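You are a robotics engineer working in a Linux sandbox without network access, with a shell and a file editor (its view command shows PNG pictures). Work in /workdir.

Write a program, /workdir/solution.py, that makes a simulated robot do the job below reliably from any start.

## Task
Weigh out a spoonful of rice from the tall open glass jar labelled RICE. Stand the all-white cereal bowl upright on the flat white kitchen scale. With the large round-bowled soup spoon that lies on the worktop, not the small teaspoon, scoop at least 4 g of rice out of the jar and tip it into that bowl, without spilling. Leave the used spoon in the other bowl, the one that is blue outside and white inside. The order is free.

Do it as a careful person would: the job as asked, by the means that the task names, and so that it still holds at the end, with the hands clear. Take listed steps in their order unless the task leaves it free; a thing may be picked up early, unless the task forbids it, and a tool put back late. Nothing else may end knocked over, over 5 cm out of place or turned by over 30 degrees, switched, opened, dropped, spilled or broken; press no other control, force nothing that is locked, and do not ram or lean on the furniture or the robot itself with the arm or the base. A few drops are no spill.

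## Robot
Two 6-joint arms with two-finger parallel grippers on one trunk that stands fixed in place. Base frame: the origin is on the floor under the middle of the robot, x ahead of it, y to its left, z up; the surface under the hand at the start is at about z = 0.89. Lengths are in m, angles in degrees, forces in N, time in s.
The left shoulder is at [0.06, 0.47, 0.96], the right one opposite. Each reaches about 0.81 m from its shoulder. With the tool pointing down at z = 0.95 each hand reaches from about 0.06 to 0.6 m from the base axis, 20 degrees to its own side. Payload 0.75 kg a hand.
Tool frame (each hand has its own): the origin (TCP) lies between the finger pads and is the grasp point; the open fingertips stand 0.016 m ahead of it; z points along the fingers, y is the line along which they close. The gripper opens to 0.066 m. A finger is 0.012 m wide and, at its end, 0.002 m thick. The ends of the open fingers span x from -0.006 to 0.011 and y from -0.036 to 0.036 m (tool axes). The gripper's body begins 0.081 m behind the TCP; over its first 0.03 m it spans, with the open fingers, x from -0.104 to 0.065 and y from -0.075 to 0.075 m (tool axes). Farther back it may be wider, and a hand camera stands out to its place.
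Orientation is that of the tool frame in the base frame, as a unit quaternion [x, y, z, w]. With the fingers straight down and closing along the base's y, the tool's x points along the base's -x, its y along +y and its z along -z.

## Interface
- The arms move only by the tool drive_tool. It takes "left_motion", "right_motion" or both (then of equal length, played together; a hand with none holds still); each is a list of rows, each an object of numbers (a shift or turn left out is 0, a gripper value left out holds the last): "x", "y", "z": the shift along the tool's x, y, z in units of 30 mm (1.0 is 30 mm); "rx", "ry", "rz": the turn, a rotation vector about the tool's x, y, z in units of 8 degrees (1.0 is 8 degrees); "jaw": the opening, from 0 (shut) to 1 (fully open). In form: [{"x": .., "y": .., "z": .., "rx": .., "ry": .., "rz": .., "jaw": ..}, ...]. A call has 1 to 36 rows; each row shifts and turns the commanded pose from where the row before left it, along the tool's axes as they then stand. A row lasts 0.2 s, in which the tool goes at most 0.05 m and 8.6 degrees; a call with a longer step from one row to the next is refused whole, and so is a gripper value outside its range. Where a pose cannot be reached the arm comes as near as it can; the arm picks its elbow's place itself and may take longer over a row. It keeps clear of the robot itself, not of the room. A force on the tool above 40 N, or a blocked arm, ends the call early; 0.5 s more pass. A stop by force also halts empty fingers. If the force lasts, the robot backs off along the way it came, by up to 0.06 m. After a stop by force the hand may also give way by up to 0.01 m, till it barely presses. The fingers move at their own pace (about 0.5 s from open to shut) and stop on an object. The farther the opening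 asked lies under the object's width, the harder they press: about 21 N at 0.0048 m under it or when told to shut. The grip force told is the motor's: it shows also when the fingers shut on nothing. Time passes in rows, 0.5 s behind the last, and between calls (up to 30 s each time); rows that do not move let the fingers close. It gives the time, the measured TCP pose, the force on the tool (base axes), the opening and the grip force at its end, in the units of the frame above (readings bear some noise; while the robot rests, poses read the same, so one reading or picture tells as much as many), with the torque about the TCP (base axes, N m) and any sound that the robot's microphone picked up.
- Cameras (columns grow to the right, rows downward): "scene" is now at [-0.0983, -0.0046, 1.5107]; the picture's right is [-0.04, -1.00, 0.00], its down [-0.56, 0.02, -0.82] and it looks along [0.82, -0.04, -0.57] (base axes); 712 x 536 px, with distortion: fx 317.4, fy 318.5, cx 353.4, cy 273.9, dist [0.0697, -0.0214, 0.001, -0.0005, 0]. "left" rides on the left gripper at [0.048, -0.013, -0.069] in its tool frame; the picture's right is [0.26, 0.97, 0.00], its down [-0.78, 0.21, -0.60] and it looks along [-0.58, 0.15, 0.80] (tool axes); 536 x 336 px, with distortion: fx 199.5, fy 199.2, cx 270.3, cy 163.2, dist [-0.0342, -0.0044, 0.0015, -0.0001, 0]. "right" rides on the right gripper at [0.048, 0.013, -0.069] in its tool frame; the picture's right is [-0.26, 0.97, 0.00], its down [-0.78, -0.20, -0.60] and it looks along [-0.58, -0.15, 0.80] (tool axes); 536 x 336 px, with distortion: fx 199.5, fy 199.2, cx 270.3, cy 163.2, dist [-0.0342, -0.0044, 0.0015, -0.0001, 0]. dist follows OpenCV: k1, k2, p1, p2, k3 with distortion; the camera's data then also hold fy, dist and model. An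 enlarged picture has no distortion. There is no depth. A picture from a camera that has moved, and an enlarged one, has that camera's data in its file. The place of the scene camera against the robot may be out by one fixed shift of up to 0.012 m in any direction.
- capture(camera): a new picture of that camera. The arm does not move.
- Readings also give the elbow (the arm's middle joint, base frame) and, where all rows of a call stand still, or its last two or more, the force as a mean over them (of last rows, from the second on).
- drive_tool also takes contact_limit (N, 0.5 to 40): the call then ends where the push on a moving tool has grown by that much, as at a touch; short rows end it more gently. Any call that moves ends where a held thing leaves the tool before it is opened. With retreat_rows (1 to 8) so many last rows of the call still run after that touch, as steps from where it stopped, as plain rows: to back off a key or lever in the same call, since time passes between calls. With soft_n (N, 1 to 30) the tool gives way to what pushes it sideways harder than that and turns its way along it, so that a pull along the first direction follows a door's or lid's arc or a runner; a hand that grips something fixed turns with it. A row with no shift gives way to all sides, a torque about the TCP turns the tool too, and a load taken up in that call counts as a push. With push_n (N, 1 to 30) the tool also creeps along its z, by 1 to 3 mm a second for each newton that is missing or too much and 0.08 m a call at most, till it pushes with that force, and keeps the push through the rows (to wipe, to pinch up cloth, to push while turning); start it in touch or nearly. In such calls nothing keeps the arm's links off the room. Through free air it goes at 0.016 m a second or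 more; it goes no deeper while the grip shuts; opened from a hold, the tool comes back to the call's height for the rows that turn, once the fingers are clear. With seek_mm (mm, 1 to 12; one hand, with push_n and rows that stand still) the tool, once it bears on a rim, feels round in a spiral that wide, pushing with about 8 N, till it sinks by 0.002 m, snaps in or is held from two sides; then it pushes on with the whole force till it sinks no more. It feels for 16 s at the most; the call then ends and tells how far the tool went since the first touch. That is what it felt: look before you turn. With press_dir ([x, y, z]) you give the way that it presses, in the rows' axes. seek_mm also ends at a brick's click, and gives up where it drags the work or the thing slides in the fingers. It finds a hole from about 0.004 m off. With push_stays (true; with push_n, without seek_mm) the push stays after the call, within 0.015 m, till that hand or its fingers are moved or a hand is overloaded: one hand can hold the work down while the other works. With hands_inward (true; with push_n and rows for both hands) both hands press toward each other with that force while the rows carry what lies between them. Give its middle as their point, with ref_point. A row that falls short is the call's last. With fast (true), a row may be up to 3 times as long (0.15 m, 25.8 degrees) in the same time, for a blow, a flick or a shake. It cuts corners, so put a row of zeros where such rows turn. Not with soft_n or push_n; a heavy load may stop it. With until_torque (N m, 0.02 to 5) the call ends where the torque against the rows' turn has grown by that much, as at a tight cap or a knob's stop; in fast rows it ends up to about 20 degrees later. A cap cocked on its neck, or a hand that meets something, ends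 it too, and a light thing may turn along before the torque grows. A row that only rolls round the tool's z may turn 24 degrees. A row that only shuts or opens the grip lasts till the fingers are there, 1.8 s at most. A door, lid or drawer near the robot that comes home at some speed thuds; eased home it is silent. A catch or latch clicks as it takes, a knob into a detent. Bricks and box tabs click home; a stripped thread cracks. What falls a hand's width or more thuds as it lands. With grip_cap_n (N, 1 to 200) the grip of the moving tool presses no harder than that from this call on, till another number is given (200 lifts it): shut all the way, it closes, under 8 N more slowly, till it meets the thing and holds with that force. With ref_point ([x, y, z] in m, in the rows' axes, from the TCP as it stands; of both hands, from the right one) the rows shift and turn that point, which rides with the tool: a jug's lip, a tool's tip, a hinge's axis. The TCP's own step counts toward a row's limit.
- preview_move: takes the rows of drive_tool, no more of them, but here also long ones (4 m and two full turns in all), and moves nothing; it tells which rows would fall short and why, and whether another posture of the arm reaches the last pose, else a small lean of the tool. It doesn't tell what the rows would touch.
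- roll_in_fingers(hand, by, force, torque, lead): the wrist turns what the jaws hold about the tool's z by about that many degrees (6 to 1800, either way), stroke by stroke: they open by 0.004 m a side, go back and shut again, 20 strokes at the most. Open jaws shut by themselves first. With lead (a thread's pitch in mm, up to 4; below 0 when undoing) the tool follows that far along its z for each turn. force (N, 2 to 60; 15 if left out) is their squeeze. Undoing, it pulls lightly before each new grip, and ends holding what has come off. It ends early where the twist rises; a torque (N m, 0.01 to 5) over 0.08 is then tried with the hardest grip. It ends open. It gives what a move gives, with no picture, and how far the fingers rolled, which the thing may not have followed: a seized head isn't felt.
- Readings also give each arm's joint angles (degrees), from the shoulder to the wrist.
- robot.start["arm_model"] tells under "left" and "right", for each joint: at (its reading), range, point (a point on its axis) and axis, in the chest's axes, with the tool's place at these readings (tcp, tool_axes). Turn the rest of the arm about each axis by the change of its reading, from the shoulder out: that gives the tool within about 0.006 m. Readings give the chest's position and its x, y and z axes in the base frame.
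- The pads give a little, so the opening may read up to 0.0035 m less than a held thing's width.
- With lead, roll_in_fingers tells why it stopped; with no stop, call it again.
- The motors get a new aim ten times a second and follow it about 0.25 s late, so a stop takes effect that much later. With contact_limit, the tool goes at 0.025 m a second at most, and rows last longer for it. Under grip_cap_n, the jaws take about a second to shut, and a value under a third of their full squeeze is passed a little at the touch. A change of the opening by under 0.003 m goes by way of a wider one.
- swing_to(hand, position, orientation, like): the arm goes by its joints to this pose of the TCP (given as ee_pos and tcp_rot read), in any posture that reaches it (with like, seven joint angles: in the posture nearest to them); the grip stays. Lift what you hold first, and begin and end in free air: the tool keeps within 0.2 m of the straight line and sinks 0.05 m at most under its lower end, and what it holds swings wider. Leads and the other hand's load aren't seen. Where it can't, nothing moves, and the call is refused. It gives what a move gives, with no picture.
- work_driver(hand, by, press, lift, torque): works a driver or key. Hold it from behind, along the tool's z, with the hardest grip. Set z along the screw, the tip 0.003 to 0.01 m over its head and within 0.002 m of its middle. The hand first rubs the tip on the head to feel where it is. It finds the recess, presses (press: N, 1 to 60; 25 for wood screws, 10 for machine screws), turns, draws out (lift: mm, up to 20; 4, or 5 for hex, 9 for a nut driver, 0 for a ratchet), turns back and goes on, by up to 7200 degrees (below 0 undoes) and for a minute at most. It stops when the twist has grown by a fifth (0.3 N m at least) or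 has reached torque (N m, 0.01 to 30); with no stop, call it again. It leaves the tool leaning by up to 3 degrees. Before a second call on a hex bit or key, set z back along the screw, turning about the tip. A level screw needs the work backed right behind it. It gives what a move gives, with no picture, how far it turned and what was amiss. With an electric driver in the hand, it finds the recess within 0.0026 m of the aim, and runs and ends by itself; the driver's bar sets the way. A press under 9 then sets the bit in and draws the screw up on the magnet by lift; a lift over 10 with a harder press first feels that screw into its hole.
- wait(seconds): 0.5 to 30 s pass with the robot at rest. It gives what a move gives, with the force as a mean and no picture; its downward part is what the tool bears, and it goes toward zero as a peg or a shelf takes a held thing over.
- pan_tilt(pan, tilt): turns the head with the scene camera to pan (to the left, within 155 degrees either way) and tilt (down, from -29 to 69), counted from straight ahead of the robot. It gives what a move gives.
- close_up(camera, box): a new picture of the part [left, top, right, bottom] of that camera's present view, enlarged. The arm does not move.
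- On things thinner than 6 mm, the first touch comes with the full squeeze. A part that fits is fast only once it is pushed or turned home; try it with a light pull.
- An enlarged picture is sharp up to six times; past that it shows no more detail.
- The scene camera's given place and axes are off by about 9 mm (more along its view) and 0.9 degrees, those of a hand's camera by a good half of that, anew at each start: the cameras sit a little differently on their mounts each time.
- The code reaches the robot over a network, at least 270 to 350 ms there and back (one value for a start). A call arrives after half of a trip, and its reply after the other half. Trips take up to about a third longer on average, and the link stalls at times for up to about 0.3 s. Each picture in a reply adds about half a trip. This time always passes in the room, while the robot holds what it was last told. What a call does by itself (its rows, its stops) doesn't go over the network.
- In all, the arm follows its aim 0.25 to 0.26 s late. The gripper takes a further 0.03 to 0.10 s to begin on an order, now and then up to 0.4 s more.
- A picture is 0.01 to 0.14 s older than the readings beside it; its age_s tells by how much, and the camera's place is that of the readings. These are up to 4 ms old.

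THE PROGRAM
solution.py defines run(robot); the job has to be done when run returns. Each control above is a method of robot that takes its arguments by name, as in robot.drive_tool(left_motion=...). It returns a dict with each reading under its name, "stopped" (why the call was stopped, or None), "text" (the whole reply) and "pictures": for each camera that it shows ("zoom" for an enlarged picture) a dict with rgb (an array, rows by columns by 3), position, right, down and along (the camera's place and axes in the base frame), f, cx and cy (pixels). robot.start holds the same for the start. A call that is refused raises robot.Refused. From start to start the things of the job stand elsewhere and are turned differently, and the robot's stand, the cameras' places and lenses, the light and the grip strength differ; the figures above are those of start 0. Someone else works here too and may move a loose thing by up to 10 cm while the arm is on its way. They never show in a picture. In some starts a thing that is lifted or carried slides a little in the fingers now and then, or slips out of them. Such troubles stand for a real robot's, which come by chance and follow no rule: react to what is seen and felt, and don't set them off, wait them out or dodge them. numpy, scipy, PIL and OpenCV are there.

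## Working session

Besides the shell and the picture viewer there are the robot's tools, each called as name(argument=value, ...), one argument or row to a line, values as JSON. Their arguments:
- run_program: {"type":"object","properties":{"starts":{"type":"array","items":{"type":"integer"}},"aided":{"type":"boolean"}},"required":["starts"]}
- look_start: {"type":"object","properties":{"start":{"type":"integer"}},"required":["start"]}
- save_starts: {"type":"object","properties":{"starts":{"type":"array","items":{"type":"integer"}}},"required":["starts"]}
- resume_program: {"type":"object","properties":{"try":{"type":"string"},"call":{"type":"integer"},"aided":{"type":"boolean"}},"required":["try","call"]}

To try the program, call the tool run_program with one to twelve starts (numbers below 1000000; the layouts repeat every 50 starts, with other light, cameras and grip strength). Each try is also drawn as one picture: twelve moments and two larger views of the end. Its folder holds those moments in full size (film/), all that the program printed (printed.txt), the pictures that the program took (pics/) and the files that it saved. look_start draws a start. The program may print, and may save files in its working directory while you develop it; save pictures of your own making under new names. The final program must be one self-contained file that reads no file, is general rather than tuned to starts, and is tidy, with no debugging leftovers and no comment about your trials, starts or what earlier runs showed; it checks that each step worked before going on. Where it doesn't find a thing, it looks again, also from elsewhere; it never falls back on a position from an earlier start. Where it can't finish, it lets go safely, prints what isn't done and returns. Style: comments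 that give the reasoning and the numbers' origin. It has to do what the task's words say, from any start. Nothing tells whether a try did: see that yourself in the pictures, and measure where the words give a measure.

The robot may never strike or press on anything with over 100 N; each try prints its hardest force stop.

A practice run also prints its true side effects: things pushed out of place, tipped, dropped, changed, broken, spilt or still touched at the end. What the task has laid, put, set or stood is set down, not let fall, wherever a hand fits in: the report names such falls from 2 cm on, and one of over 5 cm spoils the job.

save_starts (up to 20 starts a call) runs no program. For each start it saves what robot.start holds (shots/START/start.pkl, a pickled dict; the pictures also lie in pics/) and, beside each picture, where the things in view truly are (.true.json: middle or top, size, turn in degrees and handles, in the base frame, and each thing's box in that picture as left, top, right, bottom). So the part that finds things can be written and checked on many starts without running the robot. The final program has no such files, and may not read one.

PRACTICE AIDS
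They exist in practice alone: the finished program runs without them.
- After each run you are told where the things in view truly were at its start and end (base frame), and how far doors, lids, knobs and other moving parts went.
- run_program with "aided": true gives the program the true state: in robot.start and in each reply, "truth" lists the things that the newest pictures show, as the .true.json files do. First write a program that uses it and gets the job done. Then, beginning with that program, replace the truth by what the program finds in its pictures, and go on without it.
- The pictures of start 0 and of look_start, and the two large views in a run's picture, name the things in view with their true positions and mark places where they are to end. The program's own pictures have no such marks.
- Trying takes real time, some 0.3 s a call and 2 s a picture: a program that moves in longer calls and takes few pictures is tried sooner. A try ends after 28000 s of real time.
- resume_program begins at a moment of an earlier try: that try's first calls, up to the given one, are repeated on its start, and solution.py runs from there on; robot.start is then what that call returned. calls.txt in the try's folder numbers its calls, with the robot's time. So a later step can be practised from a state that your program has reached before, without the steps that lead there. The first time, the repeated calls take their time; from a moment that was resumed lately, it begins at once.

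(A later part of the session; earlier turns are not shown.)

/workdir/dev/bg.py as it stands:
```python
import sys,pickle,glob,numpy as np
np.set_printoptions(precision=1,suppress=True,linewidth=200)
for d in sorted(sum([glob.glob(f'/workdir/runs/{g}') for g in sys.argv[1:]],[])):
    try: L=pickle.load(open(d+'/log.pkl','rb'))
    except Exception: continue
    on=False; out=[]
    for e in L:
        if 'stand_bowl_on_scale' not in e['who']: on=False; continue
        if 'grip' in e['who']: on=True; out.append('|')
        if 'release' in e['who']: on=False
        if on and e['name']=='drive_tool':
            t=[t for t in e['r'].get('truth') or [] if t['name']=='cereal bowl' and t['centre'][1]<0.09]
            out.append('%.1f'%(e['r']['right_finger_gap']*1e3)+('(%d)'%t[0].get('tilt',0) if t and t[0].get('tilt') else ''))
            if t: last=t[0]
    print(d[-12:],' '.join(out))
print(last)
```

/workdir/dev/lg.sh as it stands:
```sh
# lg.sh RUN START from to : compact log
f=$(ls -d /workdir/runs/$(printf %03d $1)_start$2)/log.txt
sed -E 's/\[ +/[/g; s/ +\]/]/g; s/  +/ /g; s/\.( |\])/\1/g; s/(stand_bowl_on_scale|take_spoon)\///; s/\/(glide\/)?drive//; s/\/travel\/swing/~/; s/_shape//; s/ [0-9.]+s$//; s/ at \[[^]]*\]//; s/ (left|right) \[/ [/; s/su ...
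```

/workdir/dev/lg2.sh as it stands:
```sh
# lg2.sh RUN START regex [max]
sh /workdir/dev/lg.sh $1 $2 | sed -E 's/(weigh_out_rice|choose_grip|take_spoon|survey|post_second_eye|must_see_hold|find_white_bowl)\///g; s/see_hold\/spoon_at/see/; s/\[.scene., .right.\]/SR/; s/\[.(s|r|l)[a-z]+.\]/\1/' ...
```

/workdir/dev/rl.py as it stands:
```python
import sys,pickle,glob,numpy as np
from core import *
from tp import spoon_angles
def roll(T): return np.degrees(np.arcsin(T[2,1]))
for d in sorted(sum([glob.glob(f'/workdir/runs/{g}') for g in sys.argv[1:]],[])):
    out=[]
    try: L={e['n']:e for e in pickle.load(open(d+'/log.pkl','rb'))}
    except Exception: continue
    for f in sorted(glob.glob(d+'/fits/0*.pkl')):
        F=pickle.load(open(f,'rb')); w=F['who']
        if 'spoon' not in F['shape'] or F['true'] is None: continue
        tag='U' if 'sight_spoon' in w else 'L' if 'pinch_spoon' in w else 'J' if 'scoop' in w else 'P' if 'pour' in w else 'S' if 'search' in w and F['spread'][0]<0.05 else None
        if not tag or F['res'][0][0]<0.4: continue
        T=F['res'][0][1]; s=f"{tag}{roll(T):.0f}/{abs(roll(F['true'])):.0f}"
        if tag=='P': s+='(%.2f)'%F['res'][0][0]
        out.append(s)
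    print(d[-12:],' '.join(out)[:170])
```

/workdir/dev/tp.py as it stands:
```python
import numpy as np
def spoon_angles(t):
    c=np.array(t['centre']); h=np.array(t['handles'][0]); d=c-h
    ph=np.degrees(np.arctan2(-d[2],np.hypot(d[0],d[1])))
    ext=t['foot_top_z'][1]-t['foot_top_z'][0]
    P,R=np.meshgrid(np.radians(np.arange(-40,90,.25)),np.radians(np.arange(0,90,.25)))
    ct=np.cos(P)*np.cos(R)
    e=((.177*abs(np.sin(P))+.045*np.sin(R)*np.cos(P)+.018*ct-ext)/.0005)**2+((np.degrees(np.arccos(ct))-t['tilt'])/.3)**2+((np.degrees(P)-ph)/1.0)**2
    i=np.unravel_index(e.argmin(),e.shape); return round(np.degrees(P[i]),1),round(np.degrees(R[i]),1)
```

run_program(
  starts=[1026,141,100,189,109,123],
  aided=true,
)

```text
start 1026: the program ran to its end; ended at 255 s after 127 calls; force stops 0; side effects: none; picture: runs/037_start1026/film.png
truly, at the start (base frame, m): cereal bowl middle [0.472, -0.184, 0.921], turned -12.0 degrees; kitchen scale pan top [0.378, 0.03, 0.908], turned -90.0 degrees; soup spoon middle [0.391, 0.345, 0.899], turned -60.0 degrees; rice jar middle [0.365, 0.197, 0.969], turned -176.0 degrees; cereal bowl middle [0.579, 0.249, 0.921], turned 61.0 degrees; kitchen scale middle [0.36, 0.03, 0.899], turned -90.0 degrees; kitchen scale tare button middle [0.274, -0.025, 0.909], slid to -0.0 (shut 0.0, open 0.002)
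truly, at the end (base frame, m): cereal bowl middle [0.368, 0.029, 0.939], turned 19.0 degrees; kitchen scale pan top [0.378, 0.03, 0.908], turned -90.0 degrees; soup spoon middle [0.538, 0.274, 0.944], turned -31.0 degrees; rice jar middle [0.365, 0.197, 0.969], turned -176.0 degrees; cereal bowl middle [0.579, 0.249, 0.921], turned 61.0 degrees; over-door hook middle [0.277, -0.728, 0.826], turned -90.0 degrees; tea towel loop middle [0.272, -0.728, 0.797], turned -90.0 degrees; mug middle [0.61, 0.652, 0.937], turned -90.0 degrees
truly, parts that move: kitchen scale tare button slides from 0 (shut) to 2 (open) mm: -0 at the start, -0 to -0 on the way, -0 at the end; cutlery drawer slides from 0 (shut) to 420 (open) mm: 0 at the start, 0 to 0 on the way, 0 at the end; cloth drawer slides from 0 (shut) to 420 (open) mm: 0 at the start, 0 to 0 on the way, 0 at the end
Setback: the white bowl is no longer where it was
grams 254
grams 261

start 141: the program ran to its end; ended at 475 s after 259 calls; force stops 0; side effects: none; picture: runs/037_start141/film.png
truly, at the start (base frame, m): cereal bowl middle [0.554, -0.326, 0.921], turned -133.0 degrees; kitchen scale pan top [0.428, -0.02, 0.908], turned -90.0 degrees; soup spoon middle [0.458, 0.327, 0.899], turned 148.0 degrees; rice jar middle [0.413, 0.171, 0.969], turned -59.0 degrees; cereal bowl middle [0.642, 0.248, 0.921], turned -7.0 degrees; kitchen scale tare button middle [0.324, -0.075, 0.909], slid to -0.0 (shut 0.0, open 0.002); kitchen scale middle [0.41, -0.02, 0.899], turned -90.0 degrees
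truly, at the end (base frame, m): cereal bowl middle [0.429, -0.018, 0.939], turned -98.0 degrees; kitchen scale pan top [0.428, -0.02, 0.908], turned -90.0 degrees; soup spoon middle [0.6, 0.273, 0.944], turned -31.0 degrees; rice jar middle [0.413, 0.171, 0.969], turned -59.0 degrees; cereal bowl middle [0.642, 0.248, 0.921], turned -7.0 degrees; over-door hook middle [0.327, -0.778, 0.826], turned -90.0 degrees; tea towel loop middle [0.322, -0.778, 0.797], turned -90.0 degrees
truly, parts that move: kitchen scale tare button slides from 0 (shut) to 2 (open) mm: -0 at the start, -0 to -0 on the way, -0 at the end; cutlery drawer slides from 0 (shut) to 420 (open) mm: 0 at the start, 0 to 0 on the way, 0 at the end; cloth drawer slides from 0 (shut) to 420 (open) mm: 0 at the start, 0 to 0 on the way, 0 at the end
Setback: the white bowl isn't where it was seen
grams 254
Setback: the left hand missed its grip
grams 254
Setback: the spoon is no longer where it was
grams 254
Setback: the left arm doesn't follow its aim
grams 254
grams 262

start 100: the program ran to its end; ended at 575 s after 317 calls; force stops 0; side effects: none; picture: runs/037_start100/film.png
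truly, at the start (base frame, m): cereal bowl middle [0.524, -0.337, 0.921], turned 4.0 degrees; kitchen scale pan top [0.428, -0.17, 0.908], turned -90.0 degrees; soup spoon middle [0.484, 0.216, 0.899], turned -28.0 degrees; rice jar middle [0.408, 0.014, 0.969], turned 141.0 degrees; cereal bowl middle [0.593, 0.035, 0.921], turned 71.0 degrees; kitchen scale tare button middle [0.324, -0.225, 0.909], slid to -0.0 (shut 0.0, open 0.002); kitchen scale middle [0.41, -0.17, 0.899], turned -90.0 degrees; mug middle [0.66, 0.452, 0.937], turned -90.0 degrees; teaspoon middle [0.57, 0.7, 0.897], turned -90.0 degrees
truly, at the end (base frame, m): cereal bowl middle [0.44, -0.175, 0.939], turned -26.0 degrees; kitchen scale pan top [0.428, -0.17, 0.908], turned -90.0 degrees; soup spoon middle [0.568, 0.08, 0.945], turned -57.0 degrees; rice jar middle [0.408, 0.014, 0.969], turned 141.0 degrees; cereal bowl middle [0.593, 0.035, 0.921], turned 71.0 degrees; teaspoon middle [0.57, 0.7, 0.897], turned -90.0 degrees
truly, parts that move: kitchen scale tare button slides from 0 (shut) to 2 (open) mm: -0 at the start, -0 to -0 on the way, -0 at the end; cutlery drawer slides from 0 (shut) to 420 (open) mm: 0 at the start, 0 to 0 on the way, 0 at the end; cloth drawer slides from 0 (shut) to 420 (open) mm: 0 at the start, 0 to 0 on the way, 0 at the end
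grams 254
Setback: the spoon is no longer where it was
grams 254
Setback: the left hand lost its hold
grams 254
Setback: the left arm doesn't follow its aim
grams 254
grams 257
grams 260

start 189: the program ran to its end; ended at 344 s after 164 calls; force stops 0; side effects: none; picture: runs/037_start189/film.png
truly, at the start (base frame, m): cereal bowl middle [0.475, -0.244, 0.921], turned 25.0 degrees; kitchen scale pan top [0.428, 0.03, 0.908], turned -90.0 degrees; soup spoon middle [0.403, 0.398, 0.899], turned 14.0 degrees; rice jar middle [0.37, 0.264, 0.969], turned 163.0 degrees; cereal bowl middle [0.614, 0.303, 0.921], turned -84.0 degrees; kitchen scale middle [0.41, 0.03, 0.899], turned -90.0 degrees; kitchen scale tare button middle [0.324, -0.025, 0.909], slid to -0.0 (shut 0.0, open 0.002); over-door hook middle [0.327, -0.728, 0.826], turned -90.0 degrees
truly, at the end (base frame, m): cereal bowl middle [0.436, 0.033, 0.939], turned 47.0 degrees; soup spoon middle [0.572, 0.323, 0.945], turned -24.0 degrees; rice jar middle [0.37, 0.264, 0.969], turned 163.0 degrees; cereal bowl middle [0.616, 0.302, 0.921], turned -84.0 degrees; over-door hook middle [0.327, -0.728, 0.826], turned -90.0 degrees; tea towel loop middle [0.322, -0.728, 0.797], turned -90.0 degrees
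truly, parts that move: kitchen scale tare button slides from 0 (shut) to 2 (open) mm: -0 at the start, -0 to -0 on the way, -0 at the end; cutlery drawer slides from 0 (shut) to 420 (open) mm: 0 at the start, 0 to 0 on the way, 0 at the end; cloth drawer slides from 0 (shut) to 420 (open) mm: 0 at the start, 0 to 0 on the way, 0 at the end
Setback: the white bowl is no longer where it was
grams 254
grams 262

start 109: the program ran to its end; ended at 235 s after 117 calls; force stops 0; side effects: none; picture: runs/037_start109/film.png
truly, at the start (base frame, m): cereal bowl middle [0.452, -0.336, 0.921], turned 155.0 degrees; kitchen scale pan top [0.378, -0.02, 0.908], turned -90.0 degrees; soup spoon middle [0.42, 0.372, 0.899], turned -37.0 degrees; rice jar middle [0.428, 0.148, 0.969], turned 41.0 degrees; cereal bowl middle [0.601, 0.196, 0.921], turned -174.0 degrees; kitchen scale tare button middle [0.274, -0.075, 0.909], slid to -0.0 (shut 0.0, open 0.002); kitchen scale middle [0.36, -0.02, 0.899], turned -90.0 degrees
truly, at the end (base frame, m): cereal bowl middle [0.385, -0.019, 0.939], turned -170.0 degrees; kitchen scale pan top [0.378, -0.02, 0.908], turned -90.0 degrees; soup spoon middle [0.563, 0.228, 0.945], turned -41.0 degrees; rice jar middle [0.428, 0.148, 0.969], turned 41.0 degrees; cereal bowl middle [0.601, 0.196, 0.921], turned -174.0 degrees; over-door hook middle [0.277, -0.778, 0.826], turned -90.0 degrees; tea towel loop middle [0.272, -0.778, 0.797], turned -90.0 degrees; mug middle [0.61, 0.602, 0.937], turned -90.0 degrees; teaspoon middle [0.52, 0.85, 0.897], turned -90.0 degrees
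truly, parts that move: kitchen scale tare button slides from 0 (shut) to 2 (open) mm: -0 at the start, -0 to -0 on the way, -0 at the end; cutlery drawer slides from 0 (shut) to 420 (open) mm: 0 at the start, 0 to 0 on the way, 0 at the end; cloth drawer slides from 0 (shut) to 420 (open) mm: 0 at the start, 0 to 0 on the way, 0 at the end
grams 254
grams 261

start 123: the program ran to its end; ended at 252 s after 126 calls; force stops 0; side effects: none; picture: runs/037_start123/film.png
truly, at the start (base frame, m): cereal bowl middle [0.609, -0.334, 0.921], turned -92.0 degrees; kitchen scale pan top [0.478, -0.02, 0.908], turned -90.0 degrees; soup spoon middle [0.487, 0.31, 0.899], turned -5.0 degrees; rice jar middle [0.484, 0.201, 0.969], turned -92.0 degrees; cereal bowl middle [0.683, 0.26, 0.921], turned 123.0 degrees; kitchen scale tare button middle [0.374, -0.075, 0.909], slid to -0.0 (shut 0.0, open 0.002); kitchen scale middle [0.46, -0.02, 0.899], turned -90.0 degrees
truly, at the end (base frame, m): cereal bowl middle [0.492, -0.013, 0.939], turned -76.0 degrees; kitchen scale pan top [0.478, -0.02, 0.908], turned -90.0 degrees; soup spoon middle [0.648, 0.295, 0.945], turned -43.0 degrees; rice jar middle [0.484, 0.201, 0.969], turned -92.0 degrees; cereal bowl middle [0.683, 0.26, 0.921], turned 123.0 degrees; over-door hook middle [0.377, -0.778, 0.826], turned -90.0 degrees; tea towel loop middle [0.372, -0.778, 0.797], turned -90.0 degrees
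truly, parts that move: kitchen scale tare button slides from 0 (shut) to 2 (open) mm: -0 at the start, -0 to -0 on the way, -0 at the end; cutlery drawer slides from 0 (shut) to 420 (open) mm: 0 at the start, 0 to 0 on the way, 0 at the end; strip light switch turns from -5 (shut) to 5 (open) degrees: 5 at the start, 5 to 5 on the way, 5 at the end
Setback: the white bowl isn't where it was seen
grams 254
grams 262
```

```bash
cd /workdir/dev; python3 lay.py '037*'; python3 dr.py '037*'; python3 rl.py '037*'; python3 bg.py '037*' | head -6
```

```text
37_start1026 bowl dz max 0 moved 0 spoon before [-36.  23.  33.] [32. 13.] drop [ -5.   2. -10.] [31.  2.]
037_start109 bowl dz max 0 moved 0 spoon before [-34.  27.  41.] [32. 12.] drop [ -4.   5. -17.] [30. 12.]
037_start123 bowl dz max 0 moved 0 spoon before [-35.  35.  40.] [24.  6.] drop [  0.   0. -16.] [29. 14.]
037_start141 bowl dz max 0 moved 0 spoon before [-39.  24.  43.] [31.  4.] drop [ -3.   1. -20.] [32.  2.]
037_start189 bowl dz max 0 moved 2 spoon before [-35.  16.  40.] [34.  5.] drop [ -7.   4. -16.] [32. 14.]
037_start100 F26 s[7.4] 56 56 54 56 57 56 55 55 p[6.9] 57 60 s[6.8] 62 64 63 63 63 p[6.8] 66 67 l[6.7] 67 66 66
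37_start1026 F21 s[7.3] 42 42 42 41 40 40 p[7.4] 39 39 l[7.3] 41 39
037_start109 F28 s[7.3] 44 44 41 43 43 p[7.4] 43 43 l[7.3] 45 43
037_start123 F33 s[7.6] 47 46 47 47 45 45 p[7.7] 45 46 l[7.6] 44 44
037_start141 F21 s[7.8] 39 38 42 41 42 43 p[7.4] 40 40 l[7.3] 40 40 41 41
037_start189 F30 s[7.5] 44 48 47 46 46 p[7.6] 46 51 l[7.1] 48 48 48
037_start100 S-3/0 S16/17 U20/17 L18/17 S-16/13 U-13/13 L-12/13 S-14/13 U-12/13 L-15/13 J-3/5 J-0/2 J1/3 J5/3 J5/2 J1/3 J-1/1
37_start1026 S-2/0 U-5/0 L-3/0 J6/7 J1/1 J3/0 J5/4 J3/0 P2/2(0.70) P-15/2(0.51)
037_start109 S-2/0 U-3/0 L-7/0 J6/6 J-0/5 J3/4 J2/3 J2/3 P-2/3(0.78) P5/3(0.66)
037_start123 S-0/0 U-1/0 L0/0 J-3/2 J1/3 J0/1 J3/3 J-3/3 P22/3(0.47)
037_start141 S-1/0 U-9/0 L-6/0 S15/17 U19/17 L20/17 S-1/0 U3/0 S-3/0 U2/0 L3/0 J-18/17 J1/3 J-1/4 J-1/5
037_start189 S-2/0 U-3/0 L-2/0 S19/13 S-23/13 U-14/13 L-16/13 J-3/2 J-0/3 J1/3 J1/3 J-1/2 P6/4(0.50)
037_start100 | 10.1(5) 8.7(4) 8.7(2) 8.7(2) 8.7(2) 8.7(2) 8.7(2) 8.7(3) 8.7(2) 8.7(2) | 10.6(2) 10.3(2) 10.3(2) 10.3(1) 10.3(2) 10.3(1) 10.3(1) 10.3(1) 10.3(1)
37_start1026 | 10.9(2) 9.9(5) 9.9(4) 10.0(4) 9.9(3) 9.9(4) 9.9(2) 9.9(2)
037_start109 | 9.1(1) 8.4(5) 8.4(3) 8.4(3) 8.4(3) 8.4(3) 8.4(2)
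037_start123 | 10.1(4) 10.1(4) 10.1(4) 10.1(4) 10.1(4) 10.1(4) 10.1(4) 10.1(5) 10.1(6) 10.1(6)
037_start141 | 9.8(1) 9.8(1) 9.8 9.8(2) 9.7(1) 9.7(1) 9.7(1) 9.7
037_start189 | 9.1(1) 8.4(5) 8.4(4) 8.4(4) 8.3(4) 8.3(2) 8.4(1)
```

```bash
cd /workdir/dev; sh lg2.sh 37 141 'pinch|Setback|put_spoon|turn_spoon' 90 | sed -E 's/turn_spoon\//T./; s/pinch_spoon\//p./; s/close_on_handle\//c./' | cut -c1-135
```

```text
>> Setback: the white bowl isn't where it was seen
 [68] t=129 T.pinch_spoon~ [464 324 965] q[20 16 87 0 78 162] F[-15 6.4 -4.2] gap 66 
F34 T.pinch_spoon spoon l 0.64 moved [-0.8 3.9 -7.6] err [2 12 -7.6] rot [-5.8 -4.9 -5.7]
 [70] t=132 T.pinch_spoon [466 325 937] q[21 16 92 -4 70 165] F[2.6 -0.5 5.6] gap 40 
 [71] t=133 T.p.c.reach [466 326 917] q[21 18 94 -4 67 165] F[2.8 -0.9 6.5] gap 40 
 [72] t=136 T.p.c.press_down [467 327 905] q[21 19 95 -4 65 166] F[-1.4 0.4 6.1] gap 39 
 [73] t=139 T.p.c.press_down [467 327 905] q[21 19 95 -4 65 166] F[3 -0.9 14] gap 39 
 [74] t=140 T.p.close_on_handle [467 327 905] q[21 19 95 -4 65 166] F[0.7 -2.2 10] gap 39 
 [75] t=142 T.p.c.set_jaw [467 327 905] q[21 19 95 -4 65 165] F[2 -1.2 11] gap 18 
 [76] t=145 T.p.c.press_down [467 327 905] q[21 19 95 -4 65 165] F[0.6 -0.7 9.1] gap 18 
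 [77] t=146 T.p.close_on_handle [467 327 905] q[21 19 95 -4 65 165] F[-6.9 1.5 -0.1] gap 17 
 [78] t=148 T.p.c.grip/set_jaw [466 328 905] q[21 19 95 -4 66 165] F[-10 3.8 0.7] gap 6.0 
 [79] t=149 T.pinch_spoon [466 327 925] q[21 18 92 -4 70 165] F[-0.6 1.3 -9.1] gap 6.0 
 [80] t=155 turn_spoon [462 355 925] q[15 16 95 1 69 24] F[18 -4.8 -1.6] gap 6.0 
 [81] t=158 T.put_spoon_down/press_down [463 356 914] q[15 16 98 1 65 24] F[7.2 -2.2 3.3] gap 6.0 
 [82] t=161 T.put_spoon_down/press_down [464 356 904] q[15 16 99 1 63 24] F[-1.1 0.3 6.7] gap 5.9 
 [83] t=164 T.put_spoon_down/press_down [464 356 904] q[15 16 99 1 63 24] F[4.6 -1.2 14] gap 5.9 
 [84] t=166 T.put_spoon_down/release/set_jaw [465 346 906] q[16 16 99 2 62 24] F[5 -7.9 9.8] gap 37 
 [85] t=167 T.put_spoon_down [462 357 936] q[15 15 94 1 71 24] F[-0.1 0.5 -9.3] gap 39 
 [93] t=183 pinch_spoon~ [451 357 959] q[30 -3 126 -55 36 82] F[14 -7.6 -2] gap 65 
F38 pinch_spoon spoon l 0.59 moved [5.3 -11 5] err [14 -11 4.3] rot [2.5 -4.1 -5.2]
 [95] t=186 pinch_spoon [454 345 940] q[35 4 124 -64 45 87] F[-9.9 9.2 0.8] gap 39 
 [96] t=188 p.c.reach [456 346 917] q[35 7 124 -68 43 91] F[-0.7 -1.9 5.9] gap 39 
 [97] t=191 p.c.press_down [457 345 917] q[35 7 124 -68 43 92] F[-4 -1.2 10] gap 39 
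 [98] t=192 p.close_on_handle [457 345 917] q[35 7 124 -69 43 92] F[-0.3 -0.6 8.3] gap 39 
 [99] t=194 p.c.set_jaw [456 346 915] q[35 7 124 -68 43 92] F[1.1 -1.8 5.5] gap 16 
 [100] t=196 p.c.press_down [456 345 914] q[35 7 125 -69 43 93] F[-3.6 -0.6 9.1] gap 15 
 [101] t=197 p.close_on_handle [456 345 915] q[35 7 125 -69 43 92] F[-2.2 1.5 4] gap 16 
 [102] t=199 p.c.grip/set_jaw [455 346 915] q[35 7 125 -68 43 92] F[0 2.7 5.2] gap 2.0 
>> Setback: the left hand missed its grip
 [134] t=252 T.pinch_spoon~ [461 365 966] q[14 13 91 0 77 -1] F[-16 3.4 -4.6] gap 65 
F57 T.pinch_spoon spoon l 0.18 moved [-1.3 -13 13] err [-77 -6.1 13] rot [-19 7.7 -14]
>> Setback: the spoon is no longer where it was
 [167] t=305 pinch_spoon~ [535 357 952] q[13 8 109 4 26 -5] F[17 -3.8 -2.2] gap 65 
F76 pinch_spoon spoon l 0.57 moved [0.4 -9.9 -5.4] err [6.2 -12 -5.4] rot [2.9 -3.5 -4.9]
 [169] t=308 pinch_spoon [535 351 945] q[14 8 112 -3 19 -1] F[2.5 0.1 7.2] gap 39 
 [170] t=309 p.c.reach [536 347 919] q[15 11 114 -5 15 2] F[-0.3 0.6 5] gap 39 
 [171] t=312 p.c.press_down [537 347 908] q[15 12 115 -6 12 3] F[-7.5 -0.1 6.7] gap 39 
 [172] t=315 p.c.press_down [537 347 908] q[15 12 115 -6 12 3] F[-5.5 0.1 11] gap 39 
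 [173] t=316 p.close_on_handle [537 347 908] q[15 12 115 -6 12 3] F[-0.2 0.4 7.1] gap 39 
 [174] t=318 p.c.set_jaw [538 352 908] q[14 12 115 -6 12 3] F[-2 2.3 3.7] gap 17 
 [175] t=321 p.c.press_down [538 352 908] q[14 12 115 -6 12 3] F[-3.3 4.1 12] gap 17 
 [176] t=322 p.close_on_handle [538 352 908] q[14 12 115 -6 12 3] F[-5.2 2.9 9] gap 17 
 [177] t=324 p.c.grip/set_jaw [538 352 908] q[14 12 115 -6 12 3] F[-0.4 2.4 8] gap 6.7 
 [178] t=326 p.release/set_jaw [536 344 908] q[15 12 115 -6 12 3] F[-6.2 1.6 8] gap 26 
 [179] t=327 pinch_spoon [533 346 908] q[15 12 114 -4 14 2] F[-0.3 0.3 -10] gap 26 
 [180] t=328 p.c.reach [526 356 918] q[14 10 116 -5 15 2] F[16 -4.7 -5] gap 26 
 [181] t=330 p.c.reach [526 351 919] q[15 9 116 -3 14 0] F[15 -3.7 -3.4] gap 26 
 [182] t=332 p.c.press_down [527 350 908] q[15 11 118 -5 8 2] F[2.3 0.1 7.2] gap 26 
 [183] t=335 p.c.press_down [527 350 908] q[15 11 118 -5 8 2] F[-1.6 1.6 8.2] gap 26 
 [184] t=336 p.close_on_handle [527 350 908] q[15 11 118 -5 8 2] F[-3.2 1.7 5.1] gap 26 
 [185] t=338 p.c.set_jaw [528 352 908] q[14 11 118 -6 8 2] F[-4.4 3.5 4.5] gap 17 
 [186] t=341 p.c.press_down [528 351 907] q[14 11 118 -6 8 3] F[-3.1 0.6 12] gap 17 
 [187] t=342 p.close_on_handle [528 351 907] q[14 11 118 -6 7 2] F[-5.9 1.5 7.9] gap 17 
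 [188] t=344 p.c.grip/set_jaw [529 352 907] q[14 11 118 -6 8 3] F[-3.6 4.8 4] gap 7.8 
 [189] t=346 pinch_spoon [525 349 910] q[15 10 117 -4 13 1] F[0.4 2.1 -11] gap 7.8 
>> Setback: the left arm doesn't follow its aim
```

```bash
cd /workdir/dev; for s in 1026 109 123 141 189 100; do sh lg2.sh 37 $s 'laden_spoon' | sed -E 's/see_laden_dish\/spoon_at laden_spoon SR//' | cut -c1-110; done
```

```text
F43 scoop/see_laden_dish/spoon_at/<genexpr> laden_spoon SR 0.79 moved [2 2.7 0.7] err [-2.8 5.1 0.5] rot [0.7 
F44 scoop/see_laden_dish/spoon_at/<genexpr> laden_spoon SR 0.60 moved [8 -3.1 29] err [-4.8 6.4 0] rot [-0.2 9
F46 pour/see_laden_dish/spoon_at/<genexpr> laden_spoon SR 0.70 moved [-1.3 -7.2 3.7] err [-1.4 3.5 -1.1] rot [
F47 pour/see_laden_dish/spoon_at/<genexpr> laden_spoon SR 0.51 moved [14 -13 23] err [5.9 3.7 -12] rot [-14 11
F33 scoop/see_laden_dish/spoon_at/<genexpr> laden_spoon SR 0.80 moved [-0.2 1.4 3.9] err [10 -2.2 0.2] rot [-0
F34 scoop/see_laden_dish/spoon_at/<genexpr> laden_spoon SR 0.54 moved [15 -1.9 26] err [17 1.4 -8.2] rot [1.8 
F36 pour/see_laden_dish/spoon_at/<genexpr> laden_spoon SR 0.78 moved [-4 -4 0.6] err [8.9 -3.6 0.2] rot [2 -0.
F37 pour/see_laden_dish/spoon_at/<genexpr> laden_spoon SR 0.66 moved [2.2 -7.3 30] err [8.1 0.5 -0.7] rot [6.1
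F42 scoop/see_laden_dish/spoon_at/<genexpr> laden_spoon SR 0.77 moved [0.6 2 3.7] err [7.5 10 1] rot [0.6 -1.3
F43 scoop/see_laden_dish/spoon_at/<genexpr> laden_spoon SR 0.46 moved [10 3.9 26] err [8.5 17 -7] rot [-2.1 10
F45 pour/see_laden_dish/spoon_at/<genexpr> laden_spoon SR 0.47 moved [-4.2 2.1 5.2] err [4.2 11 6.2] rot [19 -
F46 pour/see_laden_dish/spoon_at/<genexpr> laden_spoon SR 0.39 moved [2.5 -4.9 30] err [2.5 10 1] rot [-2.7 9.
F99 scoop/see_laden_dish/spoon_at/<genexpr> laden_spoon SR 0.73 moved [-1.2 3.2 -3.3] err [-9.1 0.2 -1.3] rot 
F100 scoop/see_laden_dish/spoon_at/<genexpr> laden_spoon SR 0.60 moved [5 -1.6 26] err [-10 2.3 -2.2] rot [-8.
F102 pour/see_laden_dish/spoon_at/<genexpr> laden_spoon SR 0.71 moved [0.9 -4.3 8.4] err [-8.6 0.3 2.5] rot [3
F103 pour/see_laden_dish/spoon_at/<genexpr> laden_spoon SR 0.49 moved [12 -14 23] err [-2.3 -1.2 -12] rot [-6.
F49 scoop/see_laden_dish/spoon_at/<genexpr> laden_spoon SR 0.84 moved [0.2 1.6 2.7] err [-5.3 -8.6 0.7] rot [-
F50 scoop/see_laden_dish/spoon_at/<genexpr> laden_spoon SR 0.59 moved [6 -0.8 31] err [-8.3 -5.3 -0.9] rot [-5
F52 pour/see_laden_dish/spoon_at/<genexpr> laden_spoon SR 0.50 moved [2.8 1 0.7] err [-3.2 -7.9 0.9] rot [1.6 
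F53 pour/see_laden_dish/spoon_at/<genexpr> laden_spoon SR 0.34 moved [8.4 -3.6 29] err [-6.5 -7 -0.6] rot [-10
F89 scoop/see_laden_dish/spoon_at/<genexpr> laden_spoon SR 0.76 moved [0.4 3.6 2.8] err [-1.6 3 1.3] rot [1 -0
F90 scoop/see_laden_dish/spoon_at/<genexpr> laden_spoon SR 0.54 moved [4.9 0.8 31] err [-3.9 8.3 0.1] rot [1.2
F92 pour/see_laden_dish/spoon_at/<genexpr> laden_spoon SR 0.35 moved [5.2 3.5 -11] err [-2 3.5 -5.4] rot [-4.2
F93 pour/see_laden_dish/spoon_at/<genexpr> laden_spoon SR 0.37 moved [4.9 26 14] err [-9.9 33 -10] rot [3.1 30
F102 scoop/see_laden_dish/spoon_at/<genexpr> laden_spoon SR 0.76 moved [2 1.7 2.7] err [-1.2 3.1 -0.7] rot [-3
F103 scoop/see_laden_dish/spoon_at/<genexpr> laden_spoon SR 0.56 moved [6.8 -0.4 32] err [-3.5 8.8 0.6] rot [3
F105 pour/see_laden_dish/spoon_at/<genexpr> laden_spoon SR 0.54 moved [7.1 2.7 -6.6] err [0.2 3 -1.2] rot [-0.
F106 pour/see_laden_dish/spoon_at/<genexpr> laden_spoon SR 0.51 moved [13 -3.6 22] err [-1.2 3 -3.1] rot [4.3 
```

```bash
cd /workdir; ls; ls dev dev/src; wc -l dev/src/*; cat dev/src/d_arm.py
```

```text
dev
out
pics
runs
shots
solution.py
start0
dev:
__pycache__
bg.py
bg2.py
bl.py
bo.py
build.sh
core.py
d1.py
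d2.py
d3.py
d4.py
d5.py
dr.py
e1.py
ed.py
exp.py
eye2.py
f2.py
feas.py
font.py
font.txt
fr.py
ft.py
fv.py
gr.py
ho.py
ho2.py
hs.py
lay.py
lg.sh
lg2.sh
lib.py
m2.py
m3.py
m4.py
m_a.txt
m_b.txt
mo.py
mock.py
mont.py
p1.py
p2.py
p3.py
p4.py
p5.py
p6.py
peek.py
pics.py
pl.py
po.py
queue
rl.py
ro.py
s1.py
s2.py
sp.py
spy.py
src
src_v30
st.py
t1.py
t2.py
t3.py
t4.py
t5.py
t6.py
tb.py
tp.py
vars.py
vis.py
wrapper.py
xp.py

dev/src:
a_geom.py
b_things.py
c_vision.py
d_arm.py
e_eyes.py
f_job.py
  103 dev/src/a_geom.py
  111 dev/src/b_things.py
  204 dev/src/c_vision.py
  223 dev/src/d_arm.py
  176 dev/src/e_eyes.py
  539 dev/src/f_job.py
 1356 total
# -------------------------------------------------------------------- arms
# Link lengths and joint ranges are those of the robot's arm model. The joints
# are, from the shoulder out: yaw, lift, elbow, wrist roll, wrist pitch, twist.

UPPER_ARM, FOREARM, WRIST_TO_TCP, ELBOW_OFFSET = 0.3059, 0.300, 0.200, 11.31
LOWEST = np.array([-175, -104, 2, -175, -105, -175])
HIGHEST = np.array([175, 70, 178, 175, 126, 175])
# By friction each joint trails its aim by so much, whichever way it last moved (from moves to and fro).
FRICTION = np.array([0.25, 0.65, 0.43, 0.42, 0.28, 0.15])
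ANY_GAP = 0.001  # fingers that shut on nothing read less
DOWN = np.diag([-1.0, 1, -1, 1])
# Points on the hand in the tool's axes: fingertips, fingers, rail, camera and bracket, wrist.
HAND_POINTS = np.r_[lattice((0,), (-0.025, 0.025), (0.016,)), lattice((-0.015, 0.015), (-0.04, 0.04), (-0.04,)),
                    lattice((-0.035, 0.035), np.linspace(-0.075, 0.075, 5), (-0.081, -0.12)),
                    lattice((-0.11, -0.07, 0.06), (-0.025, 0.025), (-0.078, -0.12)),
                    lattice((-0.035, 0.035), (-0.035, 0.035), (-0.16, -0.22))]


class Arm:
    """One arm. pose is the tool as it is read, aim the tool as it is commanded."""

    def __init__(self, robot, side):
        self.robot, self.side = robot, side
        self.outward = 1 if side == "left" else -1
        self.shoulder = np.array([0.06, 0.47 * self.outward, 0.96])
        self.signs = np.array([-self.outward, 1, 1, -self.outward, 1, -self.outward])
        self.load = None  # points of what the fingers hold, in the tool's axes
        self.least_gap = ANY_GAP  # with the fingers closer than this, the load is no longer held as it should be
        self.heading = np.zeros(6)  # which way each joint last moved
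        self.note(robot.start)
        self.aim = self.pose

    def note(self, reply):
        self.pose = shift(reply[self.side + "_ee_pos"])
        self.pose[:3, :3] = Rotation.from_quat(reply[self.side + "_tcp_rot"]).as_matrix()
        self.gap, self.squeeze = reply[self.side + "_finger_gap"], reply[self.side + "_finger_force"]
        self.joints = np.delete(reply[self.side + "_joint angles"], 2) * self.signs

    def facing(self, T):
        """T turned about its own z so that its x points away from the shoulder."""
        return T @ rot("z", bearing(T[:3, :3].T @ ((place(T) - self.shoulder) * (1, 1, 0))))

    def tool_at(self, joints):
        yaw, lift, elbow, roll, pitch, twist = joints
        return (shift(self.shoulder) @ rot("z", yaw) @ rot("y", lift + ELBOW_OFFSET) @ shift(0, 0, UPPER_ARM)
                @ rot("y", elbow - ELBOW_OFFSET) @ shift(0, 0, FOREARM)
                @ rot("z", roll) @ rot("y", pitch) @ rot("z", twist) @ shift(0, 0, WRIST_TO_TCP))

    def solve(self, T, roll=None, spare=1.0):
        """The joints for a tool pose, or None.

        Of the wrist's two postures, that nearer to a given roll is taken, else the
        one pitched forward unless it needs a large roll. With spare 1, room is left
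        at all limits for the sag and for corrections, and the wrist keeps off its
        straight posture, where the arm can't follow a line.
        """
        wrist = apply(T, (0, 0, -WRIST_TO_TCP)) - self.shoulder
        span = norm(wrist)
        if not 0.13 + 0.03 * spare < span < UPPER_ARM + FOREARM - 0.001 - 0.011 * spare:
            return None
        a, b = UPPER_ARM, FOREARM
        lift = np.degrees(np.arccos(wrist[2] / span) - np.arccos((a * a + span * span - b * b) / (2 * a * span)))
        bend = np.degrees(np.arccos((span * span - a * a - b * b) / (2 * a * b)))
        M = rot("y", -lift - bend) @ rot("z", -bearing(wrist)) @ T
        joints = np.array([bearing(wrist), lift - ELBOW_OFFSET, bend + ELBOW_OFFSET, bearing(M[:2, 2]),
                           np.degrees(np.arccos(np.clip(M[2, 2], -1, 1))), bearing((-M[2, 0], M[2, 1]))])
        if abs(joints[3]) > 125 if roll is None else abs(wrap(joints[3] - roll)) > 90:
            joints[3:] = wrap(joints[3] + 180), -joints[4], wrap(joints[5] + 180)
        room = np.minimum(joints - LOWEST, HIGHEST - joints).min()
        return joints if room > 1 + 7 * spare and abs(joints[4]) >= 13 * spare else None

    def follows(self, poses, roll=None, spare=1.0):
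        """Whether the arm can go through these close-set poses with no joint winding past its end."""
        last = None
        for T in poses:
            joints = self.solve(T, roll, spare)
            if joints is None or last is not None and np.abs(joints - last).max() > 200:
                return False
            last, roll = joints, joints[3]
        return True

    def clearance(self, poses, posts, load=None):
        points = HAND_POINTS if load is None else np.r_[HAND_POINTS, load]
        return distance_to(np.vstack([apply(T, points) for T in poses]), posts).min()

    def holds(self):
        return self.squeeze > 5 and self.gap > self.least_gap

    def check(self, reply):
        self.note(reply)
        if reply["stopped"]:
            self.aim = self.pose
        if self.load is not None and not self.holds():
            self.note(self.robot.wait(seconds=1.0))  # fingers that gave way for a moment shut again
            if not self.holds():
                raise Setback(f"the {self.side} hand lost its hold")
        if reply["stopped"]:
            raise Setback(f"the {self.side} arm was stopped: {reply['stopped']}")

    def swing(self, joints):
        T = self.tool_at(joints)
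        try:
            reply = self.robot.swing_to(hand=self.side, position=place(T).tolist(),
                                        orientation=Rotation.from_matrix(T[:3, :3]).as_quat().tolist(),
                                        like=np.insert(joints * self.signs, 2, 0).tolist())
        except self.robot.Refused as refusal:
            if np.abs(joints - self.joints).max() < 30:
                raise Setback(f"the {self.side} arm can't get there: {refusal}")
            self.swing((self.joints + joints) / 2)  # shorter arcs keep nearer to the straight line
            return self.swing(joints)
        self.aim, self.heading = T, np.clip((joints - self.joints) / 3, -1, 1)
        self.check(reply)

    def travel(self, goal, posts):
        """Swing to a pose, drawing back and outward at the shoulder as far as it takes to clear everything."""
        start, end = self.joints, self.solve(goal, spare=0)
        if end is None:
            raise Setback(f"a pose is out of the {self.side} arm's reach")
        posts = np.r_[posts, [(0, 0, 9, TABLE)]]
        routes = []
        dodges = [np.array([out * self.outward, -back, 0, 0, 0, 0]) for out, back in
                  ((0, 0), (0, 10), (0, 20), (0, 32), (15, 20), (20, 35))]
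        for pair in sorted(product(dodges, repeat=2), key=lambda pair: np.abs(pair).sum()):
            stops = [start] + [q + dodge for q, dodge in zip((start, end), pair) if dodge.any()] + [end]
            if min(q[1] for q in stops) < LOWEST[1] + 5:
                continue
            way = [self.tool_at(q) for a, b in zip(stops, stops[1:]) for q in np.linspace(a, b, 12)]
            # Near its ends a route can't have more room than the ends have.
            slack = np.min([self.clearance([T], posts, self.load) - min(0.05, *(
                self.clearance([E], posts, self.load) + 0.2 * norm(place(T) - place(E)) for E in (way[0], way[-1])))
                for T in way])
            routes.append((slack, stops))
            if slack > -0.003:
                break
        slack, stops = max(routes, key=lambda route: route[0])
        if slack < -0.025:
            raise Setback(f"the {self.side} arm has no free way")
        for joints in stops[1:]:
            self.swing(joints)

    def drive(self, aims, jaw=None, **options):
        """One row for each aim, or more where that step is too long for one."""
        aims = between([self.aim] + aims, 0.04, 8)[1:]
        for first in range(0, len(aims), 36):
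            rows = []
            for aim in aims[first:first + 36]:
                step, self.aim = inv(self.aim) @ aim, aim
                values = np.r_[place(step) / 0.03, turn_of(step) / 8].tolist()
                rows.append(dict(zip(("x", "y", "z", "rx", "ry", "rz"), values), **({} if jaw is None else {"jaw": jaw})))
            self.check(self.robot.drive_tool(**{self.side + "_motion": rows}, **options))

    def glide(self, goals, hold=np.eye(4), speed=0.06, turn=20, jaw=None):
        """Take the frame that rides at hold on the tool through the goals, on straight lines.

        The aim leads each joint by its friction. What else it now lies off the
        reading is the sag of the soft joints, and that is kept up too.
        """
        path = [T @ inv(hold) for T in between([self.pose @ hold] + goals, 0.2 * speed, 0.2 * turn)]
        aims, heading, last = [], self.heading, None
        for T in path:
            roll = (self.joints if last is None else last)[3]
            joints = next((q for q in (self.solve(T, r, spare=0) for r in (roll, roll + 180)) if q is not None), None)
            if joints is None:
                raise Setback(f"a move is out of the {self.side} arm's reach")
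            if last is not None:
                heading = np.clip(heading + (joints - last) / 0.1, -1, 1)
            aims.append(self.tool_at(joints + FRICTION * heading))
            last = joints
        sag, lean = place(self.aim) - place(aims[0]), rot(turn_of(self.aim @ inv(aims[0])))
        if norm(sag) > 0.045:
            raise Setback(f"the {self.side} arm doesn't follow its aim")
        self.heading = heading
        self.drive([shift(place(T) + sag) @ lean @ shift(-place(T)) @ T for T in aims[1:]], jaw)

    def reach(self, goal, hold=np.eye(4), within=0.003, **pace):
        """Glide to a goal, and make up twice at most for what friction leaves over."""
        self.glide([goal], hold, **pace)
        for _ in range(2):
            if norm(place(self.pose @ hold) - place(goal)) > within:
                self.glide([goal], hold, speed=0.04)

    def rise(self, distance):
        """Draw back, half upward and half along the fingers."""
        way = unit((0, 0, 1) - self.pose[:3, 2])
        self.drive([shift(d * way) @ self.aim for d in np.linspace(0, distance, 9)[1:]])

    def set_jaw(self, opening):
        self.drive([self.aim] * 4, jaw=opening)

    def press_down(self, force, most):
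        """Creep down till something bears the hand with that force."""
        top = self.pose[2, 3]
        while top - self.pose[2, 3] < most:
            before = place(self.pose)
            self.drive([self.aim] * 10, push_n=force, press_dir=(-self.aim[2, :3]).tolist())
            self.aim = shift(place(self.pose) - before) @ self.aim
            if before[2] - self.pose[2, 3] < 0.002:
                return
        raise Setback(f"the {self.side} hand met nothing on its way down")

    def grip(self, load, least_gap=ANY_GAP):
        self.set_jaw(0.0)
        if not least_gap < self.gap < 0.016:
            raise Setback(f"the {self.side} hand missed its grip")
        self.load, self.least_gap = load, least_gap

    def release(self, opening):
        self.load = None
        self.set_jaw(opening)

    def camera_pose(self, eye, target, roll=0):
        """The tool pose that holds the hand's camera at eye, looking at target."""
        s = self.outward
        mount = shift(0.048, -0.013 * s, -0.069)
        mount[:3, :3] = Rotation.from_matrix(np.c_[(0.26 * s, 0.97, 0), (-0.78, 0.21 * s, -0.6),
                                                   (-0.58, 0.15 * s, 0.8)]).as_matrix()
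        ahead = unit(np.subtract(target, eye))
        right = unit(np.cross(ahead, (0, 0, 1)))
        camera = shift(eye)
        camera[:3, :3] = np.c_[right, np.cross(ahead, right), ahead]
        return camera @ rot("z", roll) @ inv(mount)
```

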